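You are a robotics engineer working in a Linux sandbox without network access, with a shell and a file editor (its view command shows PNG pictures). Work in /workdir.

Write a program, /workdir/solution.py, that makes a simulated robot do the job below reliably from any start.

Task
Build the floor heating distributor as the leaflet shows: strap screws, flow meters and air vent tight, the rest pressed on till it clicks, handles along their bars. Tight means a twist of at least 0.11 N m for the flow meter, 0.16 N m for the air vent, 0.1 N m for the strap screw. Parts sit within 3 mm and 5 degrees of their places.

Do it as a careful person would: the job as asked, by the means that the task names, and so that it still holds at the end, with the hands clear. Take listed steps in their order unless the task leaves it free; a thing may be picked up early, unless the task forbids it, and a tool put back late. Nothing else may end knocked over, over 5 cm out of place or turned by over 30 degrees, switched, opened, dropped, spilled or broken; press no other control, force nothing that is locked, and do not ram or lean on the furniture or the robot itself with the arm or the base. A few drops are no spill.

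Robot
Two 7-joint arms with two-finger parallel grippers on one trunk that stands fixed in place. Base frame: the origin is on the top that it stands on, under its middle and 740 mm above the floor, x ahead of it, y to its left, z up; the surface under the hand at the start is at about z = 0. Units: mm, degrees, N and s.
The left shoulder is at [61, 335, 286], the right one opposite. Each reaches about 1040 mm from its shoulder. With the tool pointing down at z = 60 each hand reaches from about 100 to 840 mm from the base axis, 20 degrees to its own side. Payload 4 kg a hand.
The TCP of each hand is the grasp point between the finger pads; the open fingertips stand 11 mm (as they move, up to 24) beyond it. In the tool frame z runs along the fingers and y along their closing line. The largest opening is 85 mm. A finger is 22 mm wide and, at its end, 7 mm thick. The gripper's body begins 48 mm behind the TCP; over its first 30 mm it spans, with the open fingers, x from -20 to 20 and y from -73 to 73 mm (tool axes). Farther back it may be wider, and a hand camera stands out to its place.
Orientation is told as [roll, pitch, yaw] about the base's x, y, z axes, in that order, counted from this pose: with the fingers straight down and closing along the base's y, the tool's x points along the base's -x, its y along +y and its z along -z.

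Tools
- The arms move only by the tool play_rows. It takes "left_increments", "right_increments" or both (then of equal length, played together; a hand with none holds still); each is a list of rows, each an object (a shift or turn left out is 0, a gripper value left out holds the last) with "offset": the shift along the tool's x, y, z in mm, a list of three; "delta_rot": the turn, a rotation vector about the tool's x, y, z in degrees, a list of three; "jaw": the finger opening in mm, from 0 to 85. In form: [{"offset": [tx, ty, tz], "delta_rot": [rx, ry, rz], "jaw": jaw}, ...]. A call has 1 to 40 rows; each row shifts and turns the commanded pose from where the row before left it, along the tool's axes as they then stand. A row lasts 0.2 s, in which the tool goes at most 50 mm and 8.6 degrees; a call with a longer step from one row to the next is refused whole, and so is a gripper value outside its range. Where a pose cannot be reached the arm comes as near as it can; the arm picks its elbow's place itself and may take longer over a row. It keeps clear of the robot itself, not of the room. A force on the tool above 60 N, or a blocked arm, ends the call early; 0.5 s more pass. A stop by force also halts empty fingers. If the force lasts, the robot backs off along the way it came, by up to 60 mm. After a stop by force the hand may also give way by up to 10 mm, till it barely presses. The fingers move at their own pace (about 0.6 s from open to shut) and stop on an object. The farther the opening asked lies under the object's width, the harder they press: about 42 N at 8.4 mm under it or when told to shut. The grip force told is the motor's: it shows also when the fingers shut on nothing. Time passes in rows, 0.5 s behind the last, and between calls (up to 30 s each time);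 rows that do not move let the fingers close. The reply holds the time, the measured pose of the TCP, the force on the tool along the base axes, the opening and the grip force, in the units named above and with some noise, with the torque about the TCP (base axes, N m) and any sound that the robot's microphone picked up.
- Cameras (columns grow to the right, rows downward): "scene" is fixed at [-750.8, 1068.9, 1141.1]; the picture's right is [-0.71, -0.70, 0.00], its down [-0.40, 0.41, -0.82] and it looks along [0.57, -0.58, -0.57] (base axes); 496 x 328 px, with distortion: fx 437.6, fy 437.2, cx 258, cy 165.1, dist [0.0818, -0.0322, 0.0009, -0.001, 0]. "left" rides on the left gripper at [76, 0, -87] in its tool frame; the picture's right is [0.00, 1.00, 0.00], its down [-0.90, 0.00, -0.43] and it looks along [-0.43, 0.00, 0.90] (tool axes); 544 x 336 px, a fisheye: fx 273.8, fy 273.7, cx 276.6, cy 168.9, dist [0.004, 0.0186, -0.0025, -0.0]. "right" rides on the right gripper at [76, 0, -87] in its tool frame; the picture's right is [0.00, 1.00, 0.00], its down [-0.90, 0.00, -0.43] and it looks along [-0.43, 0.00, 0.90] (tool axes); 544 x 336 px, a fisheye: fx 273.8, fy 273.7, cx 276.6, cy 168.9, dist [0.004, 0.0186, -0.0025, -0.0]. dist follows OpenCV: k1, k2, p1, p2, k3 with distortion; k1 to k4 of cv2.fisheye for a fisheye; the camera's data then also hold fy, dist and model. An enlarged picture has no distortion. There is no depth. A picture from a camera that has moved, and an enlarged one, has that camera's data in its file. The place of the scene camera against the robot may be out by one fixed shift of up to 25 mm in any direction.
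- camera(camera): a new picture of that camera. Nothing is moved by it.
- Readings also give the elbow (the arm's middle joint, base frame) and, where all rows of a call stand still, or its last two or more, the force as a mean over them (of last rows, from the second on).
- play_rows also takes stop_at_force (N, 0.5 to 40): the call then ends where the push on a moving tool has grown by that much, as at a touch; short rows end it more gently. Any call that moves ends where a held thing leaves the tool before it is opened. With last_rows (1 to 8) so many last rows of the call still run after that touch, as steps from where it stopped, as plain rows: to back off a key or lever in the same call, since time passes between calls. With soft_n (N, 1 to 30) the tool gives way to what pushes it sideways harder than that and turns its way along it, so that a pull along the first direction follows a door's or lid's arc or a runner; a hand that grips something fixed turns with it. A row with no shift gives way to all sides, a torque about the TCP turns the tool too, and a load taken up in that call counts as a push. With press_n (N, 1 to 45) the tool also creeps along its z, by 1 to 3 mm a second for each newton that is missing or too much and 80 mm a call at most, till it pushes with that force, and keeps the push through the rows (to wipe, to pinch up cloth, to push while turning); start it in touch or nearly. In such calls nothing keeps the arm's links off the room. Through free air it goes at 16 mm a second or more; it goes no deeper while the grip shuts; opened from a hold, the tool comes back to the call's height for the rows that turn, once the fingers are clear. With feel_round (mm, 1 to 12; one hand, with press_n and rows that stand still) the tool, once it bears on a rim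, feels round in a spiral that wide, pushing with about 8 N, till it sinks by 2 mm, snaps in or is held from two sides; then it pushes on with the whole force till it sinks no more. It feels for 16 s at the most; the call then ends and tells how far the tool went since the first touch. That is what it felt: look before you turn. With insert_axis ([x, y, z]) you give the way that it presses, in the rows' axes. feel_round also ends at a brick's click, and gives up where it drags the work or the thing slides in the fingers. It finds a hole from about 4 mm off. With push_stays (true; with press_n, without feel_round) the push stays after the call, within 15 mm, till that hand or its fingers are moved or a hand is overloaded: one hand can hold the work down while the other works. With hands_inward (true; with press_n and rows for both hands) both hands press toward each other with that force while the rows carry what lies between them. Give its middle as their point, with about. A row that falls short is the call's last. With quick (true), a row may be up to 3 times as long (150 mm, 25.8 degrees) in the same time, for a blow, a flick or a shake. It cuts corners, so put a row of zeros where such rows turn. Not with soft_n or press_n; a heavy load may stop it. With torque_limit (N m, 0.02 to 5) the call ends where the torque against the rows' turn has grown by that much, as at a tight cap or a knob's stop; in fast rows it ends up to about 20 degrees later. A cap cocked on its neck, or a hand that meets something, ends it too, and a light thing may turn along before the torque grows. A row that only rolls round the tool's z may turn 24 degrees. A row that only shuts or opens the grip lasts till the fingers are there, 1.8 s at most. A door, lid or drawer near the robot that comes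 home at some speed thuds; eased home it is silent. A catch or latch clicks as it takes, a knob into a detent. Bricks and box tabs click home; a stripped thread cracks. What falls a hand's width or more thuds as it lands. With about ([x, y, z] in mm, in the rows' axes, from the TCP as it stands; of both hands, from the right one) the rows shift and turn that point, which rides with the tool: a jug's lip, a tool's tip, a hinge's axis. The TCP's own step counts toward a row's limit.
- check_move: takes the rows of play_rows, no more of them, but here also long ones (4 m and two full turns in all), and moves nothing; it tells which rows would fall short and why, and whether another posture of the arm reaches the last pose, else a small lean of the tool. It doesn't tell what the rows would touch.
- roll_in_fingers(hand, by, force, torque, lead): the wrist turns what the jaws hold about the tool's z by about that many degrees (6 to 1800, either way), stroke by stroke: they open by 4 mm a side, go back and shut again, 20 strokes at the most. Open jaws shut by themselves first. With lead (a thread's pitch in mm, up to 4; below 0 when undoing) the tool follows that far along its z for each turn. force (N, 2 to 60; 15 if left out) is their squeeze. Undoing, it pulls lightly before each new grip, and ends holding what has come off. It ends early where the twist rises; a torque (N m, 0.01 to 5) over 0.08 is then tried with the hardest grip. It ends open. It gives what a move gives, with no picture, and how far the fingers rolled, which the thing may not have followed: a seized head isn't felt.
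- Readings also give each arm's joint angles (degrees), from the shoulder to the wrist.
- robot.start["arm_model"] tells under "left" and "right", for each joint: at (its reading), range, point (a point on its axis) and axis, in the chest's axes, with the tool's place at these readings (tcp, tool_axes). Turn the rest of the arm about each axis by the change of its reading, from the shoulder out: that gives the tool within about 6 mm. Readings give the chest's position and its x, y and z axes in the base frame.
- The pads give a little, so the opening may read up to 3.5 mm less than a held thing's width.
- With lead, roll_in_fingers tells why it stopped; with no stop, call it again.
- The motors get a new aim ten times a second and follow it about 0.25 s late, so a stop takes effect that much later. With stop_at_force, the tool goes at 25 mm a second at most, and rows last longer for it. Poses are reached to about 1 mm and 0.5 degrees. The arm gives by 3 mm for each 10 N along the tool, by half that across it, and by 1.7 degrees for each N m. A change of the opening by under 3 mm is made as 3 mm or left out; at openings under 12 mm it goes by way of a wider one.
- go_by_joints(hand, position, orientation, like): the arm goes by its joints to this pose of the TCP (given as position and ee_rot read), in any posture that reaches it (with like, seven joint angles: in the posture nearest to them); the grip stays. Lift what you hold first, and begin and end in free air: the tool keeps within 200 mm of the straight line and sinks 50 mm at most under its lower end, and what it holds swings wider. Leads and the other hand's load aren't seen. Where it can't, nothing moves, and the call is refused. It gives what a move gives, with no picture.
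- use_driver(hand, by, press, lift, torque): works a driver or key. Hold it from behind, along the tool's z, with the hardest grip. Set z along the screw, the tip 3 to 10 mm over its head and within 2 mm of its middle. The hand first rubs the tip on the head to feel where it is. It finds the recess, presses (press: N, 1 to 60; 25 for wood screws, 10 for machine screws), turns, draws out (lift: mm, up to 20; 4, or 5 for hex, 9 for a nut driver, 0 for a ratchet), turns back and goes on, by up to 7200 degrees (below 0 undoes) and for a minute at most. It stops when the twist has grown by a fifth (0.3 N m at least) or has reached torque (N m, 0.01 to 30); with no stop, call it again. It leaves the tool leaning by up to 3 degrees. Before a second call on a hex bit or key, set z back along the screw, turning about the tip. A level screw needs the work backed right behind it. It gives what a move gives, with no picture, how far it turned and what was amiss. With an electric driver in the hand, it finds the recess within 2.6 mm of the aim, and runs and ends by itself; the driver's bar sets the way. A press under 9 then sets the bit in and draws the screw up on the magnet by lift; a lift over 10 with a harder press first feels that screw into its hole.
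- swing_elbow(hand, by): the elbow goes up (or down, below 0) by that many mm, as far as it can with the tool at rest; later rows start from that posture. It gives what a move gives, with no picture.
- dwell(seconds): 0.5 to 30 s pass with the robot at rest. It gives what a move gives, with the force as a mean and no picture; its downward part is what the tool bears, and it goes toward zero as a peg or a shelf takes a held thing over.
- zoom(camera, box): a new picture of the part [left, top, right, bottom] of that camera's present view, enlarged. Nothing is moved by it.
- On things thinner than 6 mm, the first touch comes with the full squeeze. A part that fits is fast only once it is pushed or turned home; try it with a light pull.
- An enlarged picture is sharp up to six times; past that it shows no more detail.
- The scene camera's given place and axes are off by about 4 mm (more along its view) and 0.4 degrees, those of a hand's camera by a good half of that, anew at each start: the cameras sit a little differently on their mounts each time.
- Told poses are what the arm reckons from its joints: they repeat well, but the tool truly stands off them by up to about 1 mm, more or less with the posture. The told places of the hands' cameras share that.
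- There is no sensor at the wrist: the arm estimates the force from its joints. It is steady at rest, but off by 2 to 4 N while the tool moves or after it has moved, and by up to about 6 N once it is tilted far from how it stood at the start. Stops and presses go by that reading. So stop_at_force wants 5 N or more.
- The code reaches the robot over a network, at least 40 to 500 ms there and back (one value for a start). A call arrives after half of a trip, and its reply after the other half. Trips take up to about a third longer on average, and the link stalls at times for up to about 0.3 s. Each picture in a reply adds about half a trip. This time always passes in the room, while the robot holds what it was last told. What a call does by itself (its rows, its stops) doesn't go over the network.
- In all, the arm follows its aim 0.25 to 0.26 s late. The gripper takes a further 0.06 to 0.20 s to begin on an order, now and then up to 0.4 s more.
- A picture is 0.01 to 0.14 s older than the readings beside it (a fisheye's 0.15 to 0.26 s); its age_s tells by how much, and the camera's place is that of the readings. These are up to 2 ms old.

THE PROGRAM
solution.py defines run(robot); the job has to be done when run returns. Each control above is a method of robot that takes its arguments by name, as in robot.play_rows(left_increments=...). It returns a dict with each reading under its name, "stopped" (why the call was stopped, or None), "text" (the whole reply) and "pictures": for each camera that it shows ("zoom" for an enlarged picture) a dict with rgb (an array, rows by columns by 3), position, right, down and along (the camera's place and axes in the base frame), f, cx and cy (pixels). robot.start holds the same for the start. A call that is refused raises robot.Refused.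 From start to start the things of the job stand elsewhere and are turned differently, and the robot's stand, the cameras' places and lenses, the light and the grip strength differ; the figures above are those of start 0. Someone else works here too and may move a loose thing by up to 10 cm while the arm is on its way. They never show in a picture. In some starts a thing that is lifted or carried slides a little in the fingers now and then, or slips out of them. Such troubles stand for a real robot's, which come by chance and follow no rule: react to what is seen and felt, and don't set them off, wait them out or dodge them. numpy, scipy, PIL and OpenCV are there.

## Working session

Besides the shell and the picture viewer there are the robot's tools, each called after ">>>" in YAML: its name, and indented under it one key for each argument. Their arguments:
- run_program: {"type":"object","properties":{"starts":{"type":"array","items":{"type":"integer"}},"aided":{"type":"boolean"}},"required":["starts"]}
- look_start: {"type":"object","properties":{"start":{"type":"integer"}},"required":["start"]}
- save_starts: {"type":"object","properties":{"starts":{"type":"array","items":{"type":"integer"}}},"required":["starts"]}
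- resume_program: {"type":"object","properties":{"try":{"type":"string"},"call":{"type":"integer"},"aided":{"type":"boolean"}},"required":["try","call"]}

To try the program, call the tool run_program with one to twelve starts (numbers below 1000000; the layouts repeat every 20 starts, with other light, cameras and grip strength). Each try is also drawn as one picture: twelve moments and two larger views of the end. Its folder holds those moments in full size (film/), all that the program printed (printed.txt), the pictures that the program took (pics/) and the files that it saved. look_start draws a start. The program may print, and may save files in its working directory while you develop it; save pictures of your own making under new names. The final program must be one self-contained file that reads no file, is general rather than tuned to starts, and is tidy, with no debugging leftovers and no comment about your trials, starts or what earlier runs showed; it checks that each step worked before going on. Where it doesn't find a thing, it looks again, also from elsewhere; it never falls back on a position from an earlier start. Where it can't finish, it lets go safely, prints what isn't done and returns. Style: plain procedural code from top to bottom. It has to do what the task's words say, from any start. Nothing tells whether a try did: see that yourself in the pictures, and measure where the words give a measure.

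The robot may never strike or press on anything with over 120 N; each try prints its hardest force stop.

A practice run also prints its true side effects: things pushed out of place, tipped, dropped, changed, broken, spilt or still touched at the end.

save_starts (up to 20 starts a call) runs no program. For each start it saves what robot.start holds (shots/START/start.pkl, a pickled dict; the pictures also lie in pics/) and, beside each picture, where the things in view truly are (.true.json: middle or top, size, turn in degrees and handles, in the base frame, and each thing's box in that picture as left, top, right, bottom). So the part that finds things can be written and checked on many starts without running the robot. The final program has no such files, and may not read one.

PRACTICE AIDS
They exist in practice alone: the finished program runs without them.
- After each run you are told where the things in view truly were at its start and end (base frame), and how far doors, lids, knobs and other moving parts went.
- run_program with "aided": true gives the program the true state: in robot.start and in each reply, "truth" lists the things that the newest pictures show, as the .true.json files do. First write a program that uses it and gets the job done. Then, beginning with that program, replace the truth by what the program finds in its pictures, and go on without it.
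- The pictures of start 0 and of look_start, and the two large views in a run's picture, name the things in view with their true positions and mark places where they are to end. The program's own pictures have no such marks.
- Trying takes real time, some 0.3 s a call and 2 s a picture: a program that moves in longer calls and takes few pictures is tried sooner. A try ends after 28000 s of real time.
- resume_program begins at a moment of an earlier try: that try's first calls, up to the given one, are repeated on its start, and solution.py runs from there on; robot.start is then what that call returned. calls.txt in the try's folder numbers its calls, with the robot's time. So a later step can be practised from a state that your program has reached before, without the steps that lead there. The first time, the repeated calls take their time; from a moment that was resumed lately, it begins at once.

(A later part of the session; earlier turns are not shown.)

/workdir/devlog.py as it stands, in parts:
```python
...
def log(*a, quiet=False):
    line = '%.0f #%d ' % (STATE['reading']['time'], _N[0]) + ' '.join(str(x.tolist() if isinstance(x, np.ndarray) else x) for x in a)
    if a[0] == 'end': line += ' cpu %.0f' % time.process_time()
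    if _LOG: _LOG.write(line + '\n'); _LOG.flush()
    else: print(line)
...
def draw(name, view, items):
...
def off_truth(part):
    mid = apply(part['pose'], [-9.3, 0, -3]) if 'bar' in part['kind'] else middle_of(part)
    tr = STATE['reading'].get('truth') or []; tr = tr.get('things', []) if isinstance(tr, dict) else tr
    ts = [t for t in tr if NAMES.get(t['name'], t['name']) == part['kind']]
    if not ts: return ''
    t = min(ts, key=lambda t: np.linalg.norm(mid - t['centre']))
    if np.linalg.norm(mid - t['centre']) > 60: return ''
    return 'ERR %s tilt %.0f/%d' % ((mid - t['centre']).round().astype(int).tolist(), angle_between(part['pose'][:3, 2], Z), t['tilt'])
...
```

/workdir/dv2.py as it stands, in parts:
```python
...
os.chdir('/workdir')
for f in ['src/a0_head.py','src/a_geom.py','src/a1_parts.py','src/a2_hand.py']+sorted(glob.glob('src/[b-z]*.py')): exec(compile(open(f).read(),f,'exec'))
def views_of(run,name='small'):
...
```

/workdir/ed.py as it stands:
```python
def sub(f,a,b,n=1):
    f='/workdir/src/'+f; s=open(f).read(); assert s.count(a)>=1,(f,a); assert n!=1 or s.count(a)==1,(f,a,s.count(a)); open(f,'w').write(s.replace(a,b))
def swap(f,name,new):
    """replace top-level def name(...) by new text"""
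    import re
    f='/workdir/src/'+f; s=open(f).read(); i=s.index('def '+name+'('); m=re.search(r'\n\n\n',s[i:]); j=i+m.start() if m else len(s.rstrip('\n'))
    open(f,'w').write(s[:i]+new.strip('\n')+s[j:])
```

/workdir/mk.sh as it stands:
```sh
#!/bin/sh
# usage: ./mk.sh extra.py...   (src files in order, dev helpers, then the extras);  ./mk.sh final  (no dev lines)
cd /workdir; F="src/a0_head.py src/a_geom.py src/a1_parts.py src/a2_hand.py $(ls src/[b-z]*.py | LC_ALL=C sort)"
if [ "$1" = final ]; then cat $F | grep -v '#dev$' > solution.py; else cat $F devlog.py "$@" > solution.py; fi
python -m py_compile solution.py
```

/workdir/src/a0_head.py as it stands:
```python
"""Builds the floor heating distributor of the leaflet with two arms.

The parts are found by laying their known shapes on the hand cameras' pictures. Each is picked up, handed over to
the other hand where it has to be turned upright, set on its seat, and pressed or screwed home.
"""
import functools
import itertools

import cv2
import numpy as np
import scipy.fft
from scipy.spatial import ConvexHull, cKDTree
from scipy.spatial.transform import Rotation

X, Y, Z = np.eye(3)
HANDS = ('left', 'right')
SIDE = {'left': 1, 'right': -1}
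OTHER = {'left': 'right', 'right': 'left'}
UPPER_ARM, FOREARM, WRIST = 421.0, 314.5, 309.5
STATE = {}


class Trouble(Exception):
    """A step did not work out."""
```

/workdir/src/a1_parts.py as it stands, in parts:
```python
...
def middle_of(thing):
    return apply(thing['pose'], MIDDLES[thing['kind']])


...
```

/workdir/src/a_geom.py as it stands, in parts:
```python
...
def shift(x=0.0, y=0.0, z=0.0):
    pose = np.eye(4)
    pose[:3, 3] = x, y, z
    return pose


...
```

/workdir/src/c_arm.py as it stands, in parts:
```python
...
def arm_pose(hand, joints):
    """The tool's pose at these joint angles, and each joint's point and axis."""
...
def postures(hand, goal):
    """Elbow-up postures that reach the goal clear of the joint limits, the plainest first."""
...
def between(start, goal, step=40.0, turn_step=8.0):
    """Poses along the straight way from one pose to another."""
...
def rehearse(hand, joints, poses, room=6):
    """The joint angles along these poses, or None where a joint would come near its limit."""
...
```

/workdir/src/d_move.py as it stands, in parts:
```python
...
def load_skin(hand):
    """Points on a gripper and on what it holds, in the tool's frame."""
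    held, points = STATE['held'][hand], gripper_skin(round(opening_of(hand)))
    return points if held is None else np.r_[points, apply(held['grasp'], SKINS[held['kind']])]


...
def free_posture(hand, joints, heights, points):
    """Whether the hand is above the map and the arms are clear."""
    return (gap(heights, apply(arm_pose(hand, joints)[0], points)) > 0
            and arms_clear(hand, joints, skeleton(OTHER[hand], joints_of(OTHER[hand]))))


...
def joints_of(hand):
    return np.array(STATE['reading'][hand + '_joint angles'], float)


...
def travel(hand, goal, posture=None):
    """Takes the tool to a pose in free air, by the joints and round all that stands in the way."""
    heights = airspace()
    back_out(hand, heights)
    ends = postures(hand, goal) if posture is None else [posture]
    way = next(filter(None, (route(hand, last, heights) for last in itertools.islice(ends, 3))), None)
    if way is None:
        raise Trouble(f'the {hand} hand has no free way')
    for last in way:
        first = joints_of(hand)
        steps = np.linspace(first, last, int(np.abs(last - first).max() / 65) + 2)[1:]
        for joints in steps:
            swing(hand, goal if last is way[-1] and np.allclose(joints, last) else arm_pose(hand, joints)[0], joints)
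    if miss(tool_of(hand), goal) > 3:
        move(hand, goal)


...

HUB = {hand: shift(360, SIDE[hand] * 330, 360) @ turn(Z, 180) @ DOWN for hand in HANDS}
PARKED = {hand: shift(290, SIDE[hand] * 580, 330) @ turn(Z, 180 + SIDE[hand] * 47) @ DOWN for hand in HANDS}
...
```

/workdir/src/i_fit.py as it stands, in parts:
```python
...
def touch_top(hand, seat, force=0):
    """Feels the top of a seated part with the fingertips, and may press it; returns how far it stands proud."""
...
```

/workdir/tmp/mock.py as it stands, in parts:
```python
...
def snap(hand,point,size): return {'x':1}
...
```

```bash
cd /workdir && python - <<'E'
from ed import *
swap('d_move.py','lifted','''
def shifted(hand, joints, by):
    """The posture with the tool shifted so, or None."""
    pose = arm_pose(hand, joints)[0]
    track = rehearse(hand, joints, between(pose, shift(*by) @ pose))
    return track and track[-1]
''')
swap('d_move.py','route','''
def route(hand, last, heights, detours):
    """Postures between which the arm can go by its joints, clear of everything; None if there are none."""
    first, points = joints_of(hand), load_skin(hand)
    stops = [shifted(hand, end, by) for end in (first, last) for by in detours] + [next(postures(hand, HUB[hand]))]
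    stops = np.array([first, last] + [q for q in stops if q is not None and free_posture(hand, q, heights, points)])
    costs = np.abs(stops[:, None] - stops).max(2) + 25

    @functools.cache
    def free(a, b):
        track = np.linspace(stops[a], stops[b], int((costs[a, b] - 25) / 3) + 2)[1:]
        return all(free_posture(hand, joints, heights, points) for joints in track)

    while (before := dijkstra(costs, indices=0, return_predecessors=True)[1])[1] >= 0:
        way = [1]
        while way[0]:
            way.insert(0, before[way[0]])
        blocked = next((leg for leg in zip(way, way[1:]) if not free(*leg)), None)
        if blocked is None:
            return list(stops[way[1:]])
        costs[blocked] = np.inf
    return None
''')
sub('d_move.py','''    ends = postures(hand, goal) if posture is None else [posture]
    way = next(filter(None, (route(hand, last, heights) for last in itertools.islice(ends, 3))), None)
''','''    ends = list(itertools.islice(postures(hand, goal), 3)) if posture is None else [posture]
    way = next(filter(None, (route(hand, last, heights, detours) for detours in DETOURS for last in ends)), None)
''')
sub('d_move.py','''HUB = {hand''','''DETOURS = [[(0, 0, 70), (0, 0, 180)], list(itertools.product((-110, 0, 110), (-110, 0, 110), (25, 130)))]
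HUB = {hand''')
sub('a0_head.py','from scipy.spatial import','from scipy.sparse.csgraph import dijkstra\nfrom scipy.spatial import')
E
(python tmp/mock.py 0 2 4 6 8 10 12 14 16 18 > tmp/m0.txt & python tmp/mock.py 1 3 5 7 9 11 13 15 17 19 > tmp/m1.txt; wait); cat tmp/m0.txt tmp/m1.txt | cut -c1-260
```

```text
0 t 1724 calls 723 cpu 34 | r0 r0 r0 l0 l0 r15! r0 r0 l0 l15 l0 l0 l0 r0 r0 r0 r0 l0 r15! l0 l0 | the distributor is built 
     aside screw [151.  55.  37.]
2 t 1822 calls 772 cpu 36 | r0! r0 l0 r0 l0 l0 l0 l15! r0 r0 l0 r0 l0 l0 l0 r0 r0 l15! l0 l0 r30! r0 r0 | the distributor is built 
     aside flow meter [171.  39.  39.]; aside flow meter [ 369. -165.   28.]; aside blue handle [ 326. -197.   27.]
4 t 1860 calls 800 cpu 36 | l25 r0 l0 r0 l0 l30! r0 r30! l0 l0 l0 r0 l0 l30! l0 l0 l0 r0 l0 l0 l0 l0! r0 l0 | the distributor is built 
     aside screw [461. -80.  38.]; aside flow meter [164. -40.  27.]; aside lock ring [163. -45.  27.]; aside blue handle [ 320. -200.   26.]
6 t 1805 calls 764 cpu 34 | r0 l15! l15! l0 l0 l0 r15! l0! r0 l0 l0 l30! l0 l0 l0 r30 l0 r0 r0 l0 l0 r0 l0 | the distributor is built 
     aside flow meter [161. -38.  26.]; aside flow meter [472. -73.  31.]; aside lock ring [163. -65.  27.]
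8 t 1776 calls 745 cpu 64 | r0 r0 r0 r0 r0 l0 r0! l0 l0 l0 l0 r15! l0 r30 r0 r0 r0! l0 r0 l0 r0 r0 | the distributor is built 
     aside flow meter [300. 160.  26.]; aside thermometer [160.  60.  35.]
10 t 1748 calls 732 cpu 33 | r0! r0 l0 r0 r0 l0 l0 l0 l15 l0 r0 r0 l0 l0 l15 r0 r0 r0 l0 l0! l15! | the distributor is built 
     aside strap [ 443. -393.   37.]
12 t 1760 calls 749 cpu 34 | l0 r0 r0 r0 r0 l0! l0 l0 l0 r15 l0 l0 l0 r30 r30! l0 r15 r0 l0 r0 r30! r0 r0 | the distributor is built 
     aside screw [460. 120.  25.]; aside actuator [260. 125.  31.]; aside blue handle [163.  46.  37.]
14 t 1787 calls 752 cpu 34 | l0 r0 r0 r0 l42! l0 l0 l0 r0 l0 l0 r0 l0 l0 r0 r15 r0! l0 l42 l0 r15! l0 | the distributor is built 
     aside screw [301. 159.  26.]; aside thermometer [440. 120.  35.]
16 t 1739 calls 736 cpu 35 | l0 r0 l0 l0 l0 l0! l0 r15 l30! l0 l0 l0 l0 l0 l0 r0 r30 l0 r0 l15! r0 r15! | the distributor is built 
     aside screw [484.  94.  38.]; aside flow meter [362. 324.  25.]
18 t 1716 calls 721 cpu 30 | r0 l0 l0 r0 r0 l42! l0 r0 r0 l0 l0 r0 l0 r0 r15 r0 r0 r0 r0 r0 l15! | the distributor is built 
     aside screw [356. 220.  26.]
1 t 1868 calls 793 cpu 36 | l42 l0 l0 l0 l0! r0 l0 l0! r0 l30 l0 l0 l0 l0 r0 r0 r30 l0 l0 l0 l0! r0 l0 | the distributor is built 
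     aside screw [168.  56.  25.]; aside flow meter [160.  40.  21.]; aside blue handle [ 320. -200.   26.]
3 t 1716 calls 716 cpu 30 | l0 r0 r0 l0 l0 l0 l0 l0 l0 l0 l15! l0 l0! r0 l0 l0 l0 l42 l0 l0 l15! | the distributor is built 
     aside actuator [160.  20.  40.]
5 t 1714 calls 720 cpu 32 | l0 r0 r0 l0 l0 l0 r0 l0 l0 r0 r0 l0 l0 r52 r0 r0! l0 r15 r0 r0! r0 | the distributor is built 
     aside thermometer [440. 120.  35.]
7 t 1716 calls 723 cpu 37 | l0 r0 r0 l0 r0 r0 l0 r0 l0 l0 l0 l0 l0 r0 r0 r30! r0 r15 l0! r0 r0 r0 | the distributor is built 
     aside thermometer [165.  23.  45.]; aside cap [400. 160.  35.]
9 t 1775 calls 738 cpu 31 | l0 r0 r0 r0 l42! r0 l0 l0 l0 l0 l0 r0 l15! r0 r15 r42 r0 l0 l0 r0 r0 | the distributor is built 
     aside screw [414. 128.  28.]
11 t 1748 calls 741 cpu 31 | l0 r0 r0 r0 r0 r15! l0 r0 l0 l0 l0 l15! l0 r0 r0 r0 r0 l0 r0 r30! r0 r0! | the distributor is built 
     aside screw [255. 129.  27.]; aside blue handle [160.  47.  27.]
13 t 1780 calls 761 cpu 34 | l0 r0 r0 r0 l0 l0 l0 l0 l15 l0 l0 l30! l0 l0 l0 r0 r0 r0 l0 r30! r0 l52! l0 | the distributor is built 
     aside lock ring [346. 220.  27.]; aside blue handle [160.  47.  28.]; aside red handle [340. 230.  25.]
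15 t 1736 calls 720 cpu 31 | r0 l0 r0 l0 l0 l0 l0 l0 l0 r0 l0 l0 r0 l0 r0 r0 l52 l0 l0! r0 l0 | the distributor is built 
     aside blue handle [ 300. -160.   26.]
17 t 1747 calls 733 cpu 32 | l0 r0 l0 l0 l0 l0! r0 r0 l15 l0 l0 l15! r0 l0 l0 r0 r0 r0 l0 l0 l0 l0 | the distributor is built 
     aside screw [160.  60.  25.]; aside lock ring [162.  57.  37.]
19 t 1784 calls 758 cpu 33 | r0 r0! l0 r0 l0 l0! l0 r0 l0 l0 l0 r0 l0 l15! l0 r0 r42 r0 r15 l0 l30! r0 l0 | the distributor is built 
     aside strap [ 313. -220.   36.]; aside screw [340. 260.  25.]; aside blue handle [ 354. -223.   27.]
```

```bash
cd /workdir
cat > tmp/x1.py <<'E'
_press_home = press_home
def press_home(hand, seat):
    if seat['kind'] in ('cap', 'red handle', 'blue handle'):
        a = touch_top(hand, seat, 0)
        b = touch_top(hand, seat, 40)
        c = touch_top(hand, seat, 0)
        log('  HOME', seat['kind'], a, b, c, off_truth(seat['part']))
        draw('e_' + seat['kind'], snap(hand, middle_of(seat['part']), 90), [seat['part'], seat['host']['part']])
        return True
    return _press_home(hand, seat)
E
./mk.sh tmp/x1.py && df -h /workdir | tail -1 && du -sh runs
```

```text
/dev/vda        252G  4.2G   77G   6% /
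2.7G	runs
```

>>> run_program:
  starts: [1,3,4,6,7,8,9,10,13,14]
  aided: true

```text
start 1: the program ran to its end; ended at 769 s after 394 calls; force stops 0; side effects: none; picture: runs/037_start1/film.png
truly, at the start (base frame, mm): flow bar middle [346.0, 395.0, 42.0], turned 0.0 degrees; return bar middle [312.0, -6.0, 31.0], turned 177.0 degrees; bracket strap middle [489.0, 235.0, 8.0], turned 2.0 degrees; bracket strap middle [475.0, 73.0, 8.0], turned -6.0 degrees; flow meter middle [439.0, 335.0, 10.0], turned 86.0 degrees; flow meter middle [353.0, 564.0, 10.0], turned 34.0 degrees; flow meter middle [126.0, 409.0, 10.0], turned -160.0 degrees; lock ring middle [242.0, 621.0, 8.0], turned -128.0 degrees; lock ring middle [321.0, 631.0, 8.0], turned -119.0 degrees; lock ring middle [169.0, 590.0, 8.0], turned -56.0 degrees; valve actuator middle [366.0, -181.0, 20.0], turned 63.0 degrees; valve actuator middle [158.0, 144.0, 20.0], turned -71.0 degrees; valve actuator middle [233.0, -374.0, 20.0], turned 38.0 degrees; red valve handle middle [648.0, 473.0, 11.0], turned -76.0 degrees; blue valve handle middle [270.0, -268.0, 11.0], turned -69.0 degrees; strap screw middle [348.0, 343.0, 4.0], turned -48.0 degrees
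truly, at the end (base frame, mm): flow bar middle [346.0, 395.0, 42.0], turned 0.0 degrees; return bar middle [309.0, -22.0, 27.0], turned 176.0 degrees; bracket strap middle [489.0, 235.0, 8.0], turned 2.0 degrees; bracket strap middle [426.0, -182.0, 8.0], turned 149.0 degrees; flow meter middle [439.0, 335.0, 10.0], turned 86.0 degrees; flow meter middle [353.0, 564.0, 10.0], turned 34.0 degrees; flow meter middle [126.0, 409.0, 10.0], turned -160.0 degrees; lock ring middle [242.0, 621.0, 8.0], turned -128.0 degrees; lock ring middle [321.0, 631.0, 8.0], turned -119.0 degrees; lock ring middle [169.0, 590.0, 8.0], turned -56.0 degrees; valve actuator middle [366.0, -181.0, 20.0], turned 63.0 degrees; valve actuator middle [158.0, 144.0, 20.0], turned -71.0 degrees; valve actuator middle [233.0, -374.0, 20.0], turned 38.0 degrees; red valve handle middle [648.0, 473.0, 11.0], turned -76.0 degrees; blue valve handle middle [270.0, -268.0, 11.0], turned -69.0 degrees; strap screw middle [238.0, 516.0, 4.0], turned 152.0 degrees
the return bar has moved; trying again
the left hand was stopped in row 2 (left hand): the held thing left the tool; the commanded pose is now the measured one; trying again
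the return bar has slid too far to be handed over; trying again
the return bar lies otherwise than thought; trying again
the strap has moved; trying again
the strap is not where it was; trying again
there is no room to take the return bar; trying again
there is no room to take the return bar; trying again
there is no room to take the return bar; trying again
there is no room to take the return bar; trying again
there is no room to take the return bar; trying again
there is no room to take the return bar; trying again
stopping, since there is no room to take the return bar
not done: return bar, flow bar, strap, strap, screw, screw, flow meter, flow meter, flow meter, lock ring, lock ring, lock ring, actuator, actuator, actuator, thermometer, air vent, cap, blue handle, red handle

start 3: the program ran to its end; ended at 410 s after 266 calls; force stops 0; side effects: none; picture: runs/037_start3/film.png
truly, at the start (base frame, mm): flow bar middle [324.0, 284.0, 42.0], turned 1.0 degrees; return bar middle [346.0, -175.0, 42.0], turned 0.0 degrees; bracket strap middle [609.0, 376.0, 8.0], turned -155.0 degrees; bracket strap middle [577.0, -277.0, 8.0], turned -89.0 degrees; flow meter middle [439.0, 547.0, 10.0], turned 47.0 degrees; flow meter middle [301.0, 623.0, 10.0], turned 76.0 degrees; flow meter middle [485.0, 354.0, 10.0], turned 92.0 degrees; lock ring middle [133.0, 492.0, 8.0], turned -138.0 degrees; lock ring middle [515.0, 552.0, 8.0], turned -90.0 degrees; lock ring middle [335.0, 482.0, 8.0], turned 42.0 degrees; valve actuator middle [198.0, -1.0, 20.0], turned 78.0 degrees; valve actuator middle [184.0, -75.0, 20.0], turned -176.0 degrees; valve actuator middle [279.0, -318.0, 20.0], turned -99.0 degrees; red valve handle middle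 [251.0, 486.0, 11.0], turned -153.0 degrees; blue valve handle middle [133.0, -61.0, 11.0], turned -69.0 degrees; strap screw middle [532.0, 418.0, 4.0], turned 173.0 degrees
truly, at the end (base frame, mm): flow bar middle [378.0, 60.0, 72.0], turned -91.0 degrees; return bar middle [346.0, -175.0, 42.0], turned 0.0 degrees; bracket strap middle [609.0, 376.0, 8.0], turned -155.0 degrees; bracket strap middle [577.0, -277.0, 8.0], turned -89.0 degrees; flow meter middle [439.0, 547.0, 10.0], turned 47.0 degrees; flow meter middle [301.0, 623.0, 10.0], turned 76.0 degrees; flow meter middle [489.0, 354.0, 10.0], turned 16.0 degrees; lock ring middle [133.0, 492.0, 8.0], turned -138.0 degrees; lock ring middle [515.0, 552.0, 8.0], turned -90.0 degrees; lock ring middle [335.0, 482.0, 8.0], turned 42.0 degrees; valve actuator middle [198.0, -1.0, 20.0], turned 78.0 degrees; valve actuator middle [184.0, -75.0, 20.0], turned -176.0 degrees; valve actuator middle [279.0, -318.0, 20.0], turned -99.0 degrees; red valve handle middle [251.0, 486.0, 11.0], turned -153.0 degrees; blue valve handle middle [133.0, -61.0, 11.0], turned -69.0 degrees; strap screw middle [362.0, 570.0, 4.0], turned 39.0 degrees
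the left hand was stopped (left hand): the held thing left the tool; the commanded pose is now the measured one; trying again
there is no room to take the flow bar; trying again
there is no room to take the flow bar; trying again
there is no room to take the flow bar; trying again
there is no room to take the flow bar; trying again
there is no room to take the flow bar; trying again
there is no room to take the flow bar; trying again
there is no room to take the flow bar; trying again
there is no room to take the flow bar; trying again
there is no room to take the flow bar; trying again
there is no room to take the flow bar; trying again
there is no room to take the flow bar; trying again
stopping, since there is no room to take the flow bar
not done: flow bar, return bar, strap, strap, screw, screw, flow meter, flow meter, flow meter, lock ring, lock ring, lock ring, actuator, actuator, actuator, thermometer, air vent, cap, blue handle, red handle

start 4: the program ran to its end; ended at 3323 s after 1425 calls; force stops 0; side effects: none; picture: runs/037_start4/film.png
truly, at the start (base frame, mm): flow bar middle [348.0, 344.0, 26.0], turned -2.0 degrees; return bar middle [346.0, -75.0, 42.0], turned 0.0 degrees; bracket strap middle [449.0, 168.0, 8.0], turned 6.0 degrees; bracket strap middle [140.0, 72.0, 8.0], turned -51.0 degrees; flow meter middle [205.0, 219.0, 10.0], turned 102.0 degrees; flow meter middle [468.0, 611.0, 10.0], turned -72.0 degrees; flow meter middle [361.0, 639.0, 10.0], turned 0.0 degrees; lock ring middle [167.0, 439.0, 8.0], turned 3.0 degrees; lock ring middle [470.0, 450.0, 8.0], turned -147.0 degrees; lock ring middle [143.0, 217.0, 8.0], turned 45.0 degrees; valve actuator middle [63.0, -167.0, 20.0], turned -161.0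 degrees; valve actuator middle [78.0, -79.0, 20.0], turned 146.0 degrees; valve actuator middle [442.0, -196.0, 20.0], turned -49.0 degrees; red valve handle middle [126.0, 611.0, 11.0], turned 113.0 degrees; blue valve handle middle [203.0, -248.0, 11.0], turned -155.0 degrees; strap screw middle [344.0, 507.0, 4.0], turned -73.0 degrees
truly, at the end (base frame, mm): flow bar middle [372.0, 169.0, 56.0], turned -90.0 degrees; return bar middle [269.0, 170.0, 56.0], turned -90.0 degrees; bracket strap middle [321.0, 68.0, 72.0], turned 90.0 degrees; bracket strap middle [320.0, 252.0, 72.0], turned 89.0 degrees; flow meter middle [373.0, 210.0, 107.0], turned -56.0 degrees; flow meter middle [372.0, 160.0, 107.0], turned -26.0 degrees; flow meter middle [372.0, 110.0, 107.0], turned 154.0 degrees; lock ring middle [372.0, 110.0, 96.0], turned -107.0 degrees; lock ring middle [372.0, 160.0, 96.0], turned 116.0 degrees; lock ring middle [373.0, 210.0, 96.0], turned 59.0 degrees; valve actuator middle [269.0, 211.0, 102.0], turned 162.0 degrees; valve actuator middle [269.0, 111.0, 102.0], turned -20.0 degrees; valve actuator middle [269.0, 161.0, 102.0], turned 28.0 degrees; red valve handle middle [373.0, 302.0, 95.0], turned -90.0 degrees; blue valve handle middle [269.0, 303.0, 95.0], turned 90.0 degrees; strap screw middle [320.0, 68.0, 74.0], turned -38.0 degrees
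the strap has moved; trying again
the strap is not where it was; trying again
the left hand was stopped (left hand): the held thing left the tool; the commanded pose is now the measured one; trying again
the distributor is built

start 6: the program ran to its end; ended at 1237 s after 652 calls; force stops 0; side effects: none; picture: runs/037_start6/film.png
truly, at the start (base frame, mm): flow bar middle [211.0, 453.0, 36.0], turned 1.0 degrees; return bar middle [346.0, -75.0, 42.0], turned 0.0 degrees; bracket strap middle [489.0, 223.0, 8.0], turned 0.0 degrees; bracket strap middle [430.0, 47.0, 8.0], turned 161.0 degrees; flow meter middle [437.0, 695.0, 10.0], turned 53.0 degrees; flow meter middle [136.0, 266.0, 10.0], turned 16.0 degrees; flow meter middle [468.0, 472.0, 10.0], turned -33.0 degrees; lock ring middle [293.0, 639.0, 8.0], turned 100.0 degrees; lock ring middle [213.0, 398.0, 8.0], turned 2.0 degrees; lock ring middle [538.0, 530.0, 8.0], turned -87.0 degrees; valve actuator middle [431.0, -151.0, 20.0], turned -168.0 degrees; valve actuator middle [263.0, -169.0, 20.0], turned -138.0 degrees; valve actuator middle [204.0, 19.0, 20.0], turned -98.0 degrees; red valve handle middle [175.0, 706.0, 11.0], turned -2.0 degrees; blue valve handle middle [367.0, -251.0, 11.0], turned -5.0 degrees; strap screw middle [277.0, 579.0, 4.0], turned -35.0 degrees
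truly, at the end (base frame, mm): flow bar middle [372.0, 170.0, 56.0], turned -90.0 degrees; return bar middle [268.0, 170.0, 56.0], turned -90.0 degrees; bracket strap middle [320.0, 69.0, 73.0], turned 90.0 degrees; bracket strap middle [344.0, -63.0, 13.0], turned 80.0 degrees; flow meter middle [437.0, 695.0, 10.0], turned 53.0 degrees; flow meter middle [136.0, 266.0, 10.0], turned 16.0 degrees; flow meter middle [468.0, 472.0, 10.0], turned -33.0 degrees; lock ring middle [293.0, 639.0, 8.0], turned 100.0 degrees; lock ring middle [213.0, 398.0, 8.0], turned 2.0 degrees; lock ring middle [538.0, 530.0, 8.0], turned -87.0 degrees; valve actuator middle [431.0, -151.0, 20.0], turned -168.0 degrees; valve actuator middle [263.0, -169.0, 20.0], turned -138.0 degrees; valve actuator middle [204.0, 19.0, 20.0], turned -98.0 degrees; red valve handle middle [175.0, 706.0, 11.0], turned -2.0 degrees; blue valve handle middle [367.0, -251.0, 11.0], turned -5.0 degrees; strap screw middle [278.0, 580.0, 4.0], turned 17.0 degrees
the strap did not go onto its seat; trying again
the strap did not go onto its seat; trying again
the strap did not go onto its seat; trying again
the fingers shut to 0 mm on the strap; trying again
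the fingers shut to 0 mm on the strap; trying again
the strap is not where it was; trying again
the fingers shut to 0 mm on the strap; trying again
the fingers shut to 0 mm on the strap; trying again
the fingers shut to 0 mm on the strap; trying again
the strap is not where it was; trying again
the fingers shut to 0 mm on the strap; trying again
the fingers shut to 0 mm on the strap; trying again
the fingers shut to 0 mm on the strap; trying again
the fingers shut to 0 mm on the strap; trying again
the fingers shut to 0 mm on the strap; trying again
the fingers shut to 0 mm on the strap; trying again
the fingers shut to 0 mm on the strap; trying again
the strap is not where it was; trying again
stopping, since the strap is not where it was
not done: strap, screw, screw, flow meter, flow meter, flow meter, lock ring, lock ring, lock ring, actuator, actuator, actuator, thermometer, air vent, cap, blue handle, red handle

start 7: the program ran to its end; ended at 1020 s after 550 calls; force stops 4, the hardest at 73 N; side effects: hm ring0 is still touched; picture: runs/037_start7/film.png
truly, at the start (base frame, mm): flow bar middle [346.0, 95.0, 42.0], turned 0.0 degrees; return bar middle [459.0, -413.0, 36.0], turned -170.0 degrees; bracket strap middle [455.0, -59.0, 8.0], turned 177.0 degrees; bracket strap middle [429.0, -269.0, 8.0], turned -33.0 degrees; flow meter middle [404.0, 414.0, 10.0], turned 96.0 degrees; flow meter middle [135.0, -91.0, 10.0], turned -62.0 degrees; flow meter middle [298.0, 273.0, 10.0], turned 74.0 degrees; lock ring middle [210.0, 23.0, 8.0], turned -127.0 degrees; lock ring middle [126.0, -20.0, 8.0], turned -31.0 degrees; lock ring middle [548.0, 124.0, 8.0], turned 14.0 degrees; valve actuator middle [152.0, -233.0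, 20.0], turned 62.0 degrees; valve actuator middle [216.0, -541.0, 20.0], turned -123.0 degrees; valve actuator middle [325.0, -531.0, 20.0], turned 102.0 degrees; red valve handle middle [277.0, 196.0, 11.0], turned 34.0 degrees; blue valve handle middle [479.0, -552.0, 11.0], turned -160.0 degrees; strap screw middle [153.0, 43.0, 4.0], turned 106.0 degrees
truly, at the end (base frame, mm): flow bar middle [371.0, -132.0, 56.0], turned -90.0 degrees; return bar middle [269.0, -130.0, 56.0], turned -90.0 degrees; bracket strap middle [337.0, 51.0, 8.0], turned 86.0 degrees; bracket strap middle [319.0, -232.0, 73.0], turned -90.0 degrees; flow meter middle [404.0, 414.0, 10.0], turned 96.0 degrees; flow meter middle [135.0, -91.0, 10.0], turned -62.0 degrees; flow meter middle [294.0, 274.0, 10.0], turned 150.0 degrees; lock ring middle [289.0, 580.0, 314.0], turned -62.0 degrees; lock ring middle [126.0, -20.0, 8.0], turned -31.0 degrees; lock ring middle [548.0, 124.0, 8.0], turned 14.0 degrees; valve actuator middle [152.0, -233.0, 20.0], turned 62.0 degrees; valve actuator middle [216.0, -541.0, 20.0], turned -123.0 degrees; valve actuator middle [325.0, -531.0, 20.0], turned 102.0 degrees; red valve handle middle [277.0, 196.0, 11.0], turned 34.0 degrees; blue valve handle middle [479.0, -552.0, 11.0], turned -160.0 degrees; strap screw middle [153.0, 43.0, 4.0], turned 106.0 degrees
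the strap did not go onto its seat; trying again
the strap did not go onto its seat; trying again
the strap is not where it was; trying again
the right hand was stopped (right hand): the held thing left the tool; the commanded pose is now the measured one; trying again
the fingers shut to 0 mm on the strap; trying again
the fingers shut to 0 mm on the strap; trying again
the fingers shut to 0 mm on the strap; trying again
the fingers shut to 0 mm on the strap; trying again
the strap lies otherwise than thought; trying again
the left hand was stopped in row 2 (left hand): the force on the tool passed its limit at 72 N (the readings are from after the stop); the commanded pose is now the measured one; trying again
the left hand was stopped in row 2 (left hand): the force on the tool passed its limit at 70 N (the readings are from after the stop); the commanded pose is now the measured one; trying again
the left hand was stopped in row 2 (left hand): the force on the tool passed its limit at 70 N (the readings are from after the stop); the commanded pose is now the measured one; trying again
stopping, since the left hand was stopped in row 2 (left hand): the force on the tool passed its limit at 70 N (the readings are from after the stop); the commanded pose is now the measured one
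the left hand was stopped in row 2 (left hand): the force on the tool passed its limit at 73 N (the readings are from after the stop); the commanded pose is now the measured one
not done: strap, screw, screw, flow meter, flow meter, flow meter, lock ring, lock ring, lock ring, actuator, actuator, actuator, thermometer, air vent, cap, blue handle, red handle

start 8: the program ran to its end; ended at 2422 s after 1045 calls; force stops 0; side effects: hm ring0 is still touched; hm ring1 is still touched; picture: runs/037_start8/film.png
truly, at the start (base frame, mm): flow bar middle [203.0, -60.0, 36.0], turned -100.0 degrees; return bar middle [346.0, -375.0, 42.0], turned 0.0 degrees; bracket strap middle [489.0, -46.0, 8.0], turned 173.0 degrees; bracket strap middle [470.0, -259.0, 8.0], turned 0.0 degrees; flow meter middle [424.0, 60.0, 10.0], turned -121.0 degrees; flow meter middle [352.0, 192.0, 10.0], turned 160.0 degrees; flow meter middle [369.0, 412.0, 10.0], turned -14.0 degrees; lock ring middle [438.0, 4.0, 8.0], turned -151.0 degrees; lock ring middle [582.0, 195.0, 8.0], turned 44.0 degrees; lock ring middle [74.0, 52.0, 8.0], turned -21.0 degrees; valve actuator middle [265.0, -469.0, 20.0], turned 69.0 degrees; valve actuator middle [186.0, -446.0, 20.0], turned 166.0 degrees; valve actuator middle [556.0, -517.0, 20.0], turned -42.0 degrees; red valve handle middle [303.0, 332.0, 11.0], turned -133.0 degrees; blue valve handle middle [467.0, -520.0, 11.0], turned -104.0 degrees; strap screw middle [179.0, 147.0, 4.0], turned 98.0 degrees
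truly, at the end (base frame, mm): flow bar middle [372.0, -131.0, 56.0], turned -90.0 degrees; return bar middle [269.0, -131.0, 56.0], turned -90.0 degrees; bracket strap middle [319.0, -47.0, 72.0], turned 90.0 degrees; bracket strap middle [321.0, -232.0, 72.0], turned -90.0 degrees; flow meter middle [372.0, -90.0, 107.0], turned -162.0 degrees; flow meter middle [372.0, -140.0, 107.0], turned -59.0 degrees; flow meter middle [372.0, -190.0, 107.0], turned 123.0 degrees; lock ring middle [289.0, 579.0, 316.0], turned -114.0 degrees; lock ring middle [290.0, 580.0, 334.0], turned 136.0 degrees; lock ring middle [372.0, -90.0, 96.0], turned -22.0 degrees; valve actuator middle [265.0, -469.0, 20.0], turned 69.0 degrees; valve actuator middle [186.0, -446.0, 20.0], turned 166.0 degrees; valve actuator middle [556.0, -517.0, 20.0], turned -42.0 degrees; red valve handle middle [303.0, 332.0, 11.0], turned -133.0 degrees; blue valve handle middle [467.0, -520.0, 11.0], turned -104.0 degrees; strap screw middle [320.0, -232.0, 74.0], turned 158.0 degrees
the left hand was stopped in row 2 (left hand): the held thing left the tool; the commanded pose is now the measured one; trying again
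the lock ring is not where it was; trying again
the lock ring did not go onto its seat; trying again
the lock ring did not go onto its seat; trying again
there is no free spot for the lock ring; trying again
there is no free spot for the lock ring; trying again
there is no free spot for the lock ring; trying again
there is no free spot for the lock ring; trying again
there is no free spot for the lock ring; trying again
there is no free spot for the lock ring; trying again
there is no free spot for the lock ring; trying again
there is no free spot for the lock ring; trying again
there is no free spot for the lock ring; trying again
there is no free spot for the lock ring; trying again
stopping, since there is no free spot for the lock ring
there is no free spot for the lock ring
not done: lock ring, lock ring, actuator, actuator, actuator, thermometer, air vent, cap, blue handle, red handle

start 9: the program ran to its end; ended at 3115 s after 1341 calls; force stops 0; side effects: none; picture: runs/037_start9/film.png
truly, at the start (base frame, mm): flow bar middle [346.0, 95.0, 42.0], turned 0.0 degrees; return bar middle [346.0, -375.0, 42.0], turned 0.0 degrees; bracket strap middle [460.0, -59.0, 8.0], turned -172.0 degrees; bracket strap middle [459.0, -239.0, 8.0], turned 8.0 degrees; flow meter middle [349.0, 328.0, 10.0], turned 71.0 degrees; flow meter middle [596.0, 161.0, 10.0], turned -121.0 degrees; flow meter middle [323.0, 207.0, 10.0], turned 131.0 degrees; lock ring middle [168.0, -118.0, 8.0], turned 164.0 degrees; lock ring middle [249.0, 402.0, 8.0], turned -132.0 degrees; lock ring middle [8.0, 135.0, 8.0], turned 37.0 degrees; valve actuator middle [22.0, -421.0, 20.0], turned 52.0 degrees; valve actuator middle [237.0, -483.0, 20.0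], turned 26.0 degrees; valve actuator middle [436.0, -447.0, 20.0], turned 19.0 degrees; red valve handle middle [220.0, 239.0, 11.0], turned -126.0 degrees; blue valve handle middle [338.0, -519.0, 11.0], turned -13.0 degrees; strap screw middle [519.0, 226.0, 4.0], turned 7.0 degrees
truly, at the end (base frame, mm): flow bar middle [372.0, -131.0, 56.0], turned -90.0 degrees; return bar middle [269.0, -131.0, 56.0], turned -90.0 degrees; bracket strap middle [319.0, -48.0, 72.0], turned 90.0 degrees; bracket strap middle [321.0, -232.0, 72.0], turned -90.0 degrees; flow meter middle [372.0, -190.0, 107.0], turned 92.0 degrees; flow meter middle [372.0, -140.0, 107.0], turned -56.0 degrees; flow meter middle [372.0, -90.0, 107.0], turned -28.0 degrees; lock ring middle [372.0, -90.0, 96.0], turned 163.0 degrees; lock ring middle [372.0, -190.0, 96.0], turned -71.0 degrees; lock ring middle [372.0, -140.0, 96.0], turned 15.0 degrees; valve actuator middle [269.0, -190.0, 102.0], turned -165.0 degrees; valve actuator middle [269.0, -90.0, 102.0], turned -150.0 degrees; valve actuator middle [269.0, -140.0, 102.0], turned 19.0 degrees; red valve handle middle [372.0, 2.0, 95.0], turned -90.0 degrees; blue valve handle middle [269.0, 2.0, 95.0], turned 90.0 degrees; strap screw middle [320.0, -48.0, 74.0], turned -21.0 degrees
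the right hand fell short; trying again
the cap is not where it was; trying again
the distributor is built

start 10: the program ran to its end; ended at 1319 s after 793 calls; force stops 1, the hardest at 60 N; side effects: none; picture: runs/037_start10/film.png
truly, at the start (base frame, mm): flow bar middle [346.0, 195.0, 42.0], turned 0.0 degrees; return bar middle [346.0, -275.0, 42.0], turned 0.0 degrees; bracket strap middle [452.0, 71.0, 8.0], turned 0.0 degrees; bracket strap middle [227.0, 73.0, 9.0], turned -15.0 degrees; flow meter middle [216.0, 420.0, 10.0], turned 122.0 degrees; flow meter middle [574.0, 228.0, 10.0], turned -32.0 degrees; flow meter middle [257.0, 535.0, 10.0], turned 147.0 degrees; lock ring middle [459.0, 438.0, 8.0], turned 13.0 degrees; lock ring middle [149.0, 105.0, 8.0], turned 154.0 degrees; lock ring middle [148.0, 157.0, 8.0], turned 102.0 degrees; valve actuator middle [377.0, -433.0, 20.0], turned 79.0 degrees; valve actuator middle [191.0, -59.0, 20.0], turned 59.0 degrees; valve actuator middle [27.0, -237.0, 20.0], turned -17.0 degrees; red valve handle middle [296.0, 354.0, 11.0], turned 27.0 degrees; blue valve handle middle [73.0, -73.0, 11.0], turned -9.0 degrees; strap screw middle [406.0, 261.0, 4.0], turned -4.0 degrees
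truly, at the end (base frame, mm): flow bar middle [371.0, -30.0, 56.0], turned -90.0 degrees; return bar middle [268.0, -30.0, 56.0], turned -90.0 degrees; bracket strap middle [321.0, -132.0, 73.0], turned 91.0 degrees; bracket strap middle [225.0, 75.0, 9.0], turned -23.0 degrees; flow meter middle [216.0, 420.0, 10.0], turned 122.0 degrees; flow meter middle [576.0, 231.0, 10.0], turned 44.0 degrees; flow meter middle [257.0, 535.0, 10.0], turned 147.0 degrees; lock ring middle [459.0, 438.0, 8.0], turned 13.0 degrees; lock ring middle [159.0, 61.0, 8.0], turned 33.0 degrees; lock ring middle [148.0, 157.0, 8.0], turned 102.0 degrees; valve actuator middle [377.0, -433.0, 20.0], turned 79.0 degrees; valve actuator middle [135.0, -53.0, 20.0], turned -151.0 degrees; valve actuator middle [27.0, -237.0, 20.0], turned -17.0 degrees; red valve handle middle [296.0, 354.0, 11.0], turned 27.0 degrees; blue valve handle middle [73.0, -73.0, 11.0], turned -9.0 degrees; strap screw middle [406.0, 261.0, 4.0], turned -4.0 degrees
the strap lies otherwise than thought; trying again
the fingers shut to 0 mm on the strap; trying again
the fingers shut to 0 mm on the strap; trying again
the fingers shut to 1 mm on the strap; trying again
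the strap is not where it was; trying again
the actuator is not where it was; trying again
stopping, since the strap could not be brought to its seat
not done: strap, screw, screw, flow meter, flow meter, flow meter, lock ring, lock ring, lock ring, actuator, actuator, actuator, thermometer, air vent, cap, blue handle, red handle

start 13: the program ran to its end; ended at 4494 s after 1669 calls; force stops 0; side effects: none; picture: runs/037_start13/film.png
truly, at the start (base frame, mm): flow bar middle [346.0, 195.0, 42.0], turned 0.0 degrees; return bar middle [380.0, -329.0, 36.0], turned 173.0 degrees; bracket strap middle [190.0, 89.0, 8.0], turned 151.0 degrees; bracket strap middle [474.0, -143.0, 8.0], turned 9.0 degrees; flow meter middle [477.0, 259.0, 10.0], turned 115.0 degrees; flow meter middle [209.0, 381.0, 10.0], turned -156.0 degrees; flow meter middle [484.0, 122.0, 10.0], turned 116.0 degrees; lock ring middle [103.0, 440.0, 8.0], turned -43.0 degrees; lock ring middle [447.0, 12.0, 8.0], turned -45.0 degrees; lock ring middle [294.0, 462.0, 8.0], turned 139.0 degrees; valve actuator middle [161.0, -115.0, 20.0], turned -45.0 degrees; valve actuator middle [481.0, -415.0, 20.0], turned 157.0 degrees; valve actuator middle [159.0, -218.0, 20.0], turned -154.0 degrees; red valve handle middle [157.0, 292.0, 11.0], turned 60.0 degrees; blue valve handle middle [225.0, -420.0, 11.0], turned -98.0 degrees; strap screw middle [554.0, 300.0, 4.0], turned 175.0 degrees
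truly, at the end (base frame, mm): flow bar middle [372.0, -31.0, 56.0], turned -90.0 degrees; return bar middle [269.0, -30.0, 56.0], turned -90.0 degrees; bracket strap middle [319.0, 53.0, 72.0], turned 90.0 degrees; bracket strap middle [319.0, -132.0, 72.0], turned -90.0 degrees; flow meter middle [372.0, -40.0, 107.0], turned -29.0 degrees; flow meter middle [372.0, -90.0, 107.0], turned -44.0 degrees; flow meter middle [372.0, 10.0, 107.0], turned -12.0 degrees; lock ring middle [372.0, -40.0, 96.0], turned 146.0 degrees; lock ring middle [372.0, -90.0, 96.0], turned -3.0 degrees; lock ring middle [372.0, 10.0, 96.0], turned 30.0 degrees; valve actuator middle [269.0, 11.0, 102.0], turned 154.0 degrees; valve actuator middle [269.0, -89.0, 102.0], turned -147.0 degrees; valve actuator middle [269.0, -39.0, 102.0], turned -26.0 degrees; red valve handle middle [157.0, 292.0, 11.0], turned 60.0 degrees; blue valve handle middle [225.0, -420.0, 11.0], turned -98.0 degrees; strap screw middle [320.0, -132.0, 74.0], turned 131.0 degrees
the right hand fell short; trying again
the right hand fell short; trying again
the right hand fell short; trying again
the screw is not where it was; trying again
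the lock ring has moved; trying again
the lock ring is not where it was; trying again
stopping, since the cap could not be brought to its seat
not done: cap, blue handle, red handle

start 14: the program ran to its end; ended at 4304 s after 1748 calls; force stops 0; side effects: none; picture: runs/037_start14/film.png
truly, at the start (base frame, mm): flow bar middle [346.0, 95.0, 42.0], turned 0.0 degrees; return bar middle [346.0, -375.0, 42.0], turned 0.0 degrees; bracket strap middle [480.0, -48.0, 8.0], turned 165.0 degrees; bracket strap middle [461.0, -246.0, 8.0], turned -15.0 degrees; flow meter middle [54.0, 140.0, 10.0], turned 111.0 degrees; flow meter middle [533.0, 196.0, 10.0], turned 50.0 degrees; flow meter middle [321.0, 386.0, 10.0], turned -88.0 degrees; lock ring middle [447.0, 398.0, 8.0], turned 28.0 degrees; lock ring middle [199.0, 206.0, 8.0], turned 99.0 degrees; lock ring middle [437.0, 162.0, 8.0], turned -146.0 degrees; valve actuator middle [389.0, -448.0, 20.0], turned -1.0 degrees; valve actuator middle [90.0, -512.0, 20.0], turned -125.0 degrees; valve actuator middle [201.0, -279.0, 20.0], turned 63.0 degrees; red valve handle middle [317.0, 241.0, 11.0], turned 97.0 degrees; blue valve handle middle [221.0, -496.0, 11.0], turned -153.0 degrees; strap screw middle [142.0, 289.0, 4.0], turned 4.0 degrees
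truly, at the end (base frame, mm): flow bar middle [373.0, -131.0, 56.0], turned -90.0 degrees; return bar middle [269.0, -131.0, 56.0], turned -90.0 degrees; bracket strap middle [320.0, -47.0, 72.0], turned 90.0 degrees; bracket strap middle [320.0, -232.0, 72.0], turned -90.0 degrees; flow meter middle [373.0, -140.0, 107.0], turned 20.0 degrees; flow meter middle [373.0, -90.0, 107.0], turned 152.0 degrees; flow meter middle [372.0, -190.0, 107.0], turned -56.0 degrees; lock ring middle [372.0, -190.0, 96.0], turned -5.0 degrees; lock ring middle [373.0, -140.0, 96.0], turned 114.0 degrees; lock ring middle [373.0, -90.0, 96.0], turned 177.0 degrees; valve actuator middle [269.0, -140.0, 102.0], turned 30.0 degrees; valve actuator middle [269.0, -190.0, 102.0], turned -159.0 degrees; valve actuator middle [269.0, -90.0, 102.0], turned 23.0 degrees; red valve handle middle [360.0, 181.0, 9.0], turned 149.0 degrees; blue valve handle middle [269.0, 2.0, 95.0], turned -90.0 degrees; strap screw middle [320.0, -232.0, 74.0], turned -55.0 degrees
the left hand was stopped in row 2 (left hand): the held thing left the tool; the commanded pose is now the measured one; trying again
the cap is not where it was; trying again
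the left hand was stopped (left hand): the held thing left the tool; the commanded pose is now the measured one; trying again
stopping, since the red handle could not be brought to its seat
not done: red handle
```

```bash
cd /workdir && cat lg.sh && W=230 ./lg.sh runs/037_start1 | tail -n +3 | head -70
```

```text
#!/bin/sh
# usage: ./lg.sh run_dir_prefix [from_time]
sed -e 's/\(left\|right\) joints allow a turn about the tool.s z of: \[[^]]*\]\( | \)\?//g' -e 's/the force on the tool changed by as much as was asked.*/touch/' runs/$1/log.txt | grep -v '> play_rows {[^}]*} *$' | grep -v 'touch$' | awk -v t=${2:-0} -v u=${3:-99999} '$1>=t && $1<=u' | cut -c1-${W:-200} | uniq -f2sed: can't read runs/runs/037_start1/log.txt: No such file or directory
```

```bash
cd /workdir && W=230 ./lg.sh runs/037_start3 | tail -n +3 | head -24; ls runs/037_start3 | head -40
```

```text
c0189_m_flow_bar.pkl
c0193_m_flow_bar.pkl
c0200_h_flow_bar.pkl
c0205_s_flow_bar.pkl
c0224_m_flow_bar.pkl
c0228_m_flow_bar.pkl
c0232_m_flow_bar.pkl
c0236_m_flow_bar.pkl
c0240_m_flow_bar.pkl
c0244_m_flow_bar.pkl
c0248_m_flow_bar.pkl
c0252_m_flow_bar.pkl
c0256_m_flow_bar.pkl
c0260_m_flow_bar.pkl
c0264_m_flow_bar.pkl
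cal_left.pkl
cal_right.pkl
calls.txt
d0189_001_m_flow_bar.jpg
d0193_002_m_flow_bar.jpg
d0200_003_h_flow_bar.jpg
d0205_004_s_flow_bar.jpg
d0205_005_s_flow_bar.jpg
d0224_006_m_flow_bar.jpg
d0228_007_m_flow_bar.jpg
d0232_008_m_flow_bar.jpg
d0236_009_m_flow_bar.jpg
d0240_010_m_flow_bar.jpg
d0244_011_m_flow_bar.jpg
d0248_012_m_flow_bar.jpg
d0252_013_m_flow_bar.jpg
d0256_014_m_flow_bar.jpg
d0260_015_m_flow_bar.jpg
d0264_016_m_flow_bar.jpg
film
film.png
log.txt
pics
printed.txt
small.pklsed: can't read runs/runs/037_start3/log.txt: No such file or directory
```

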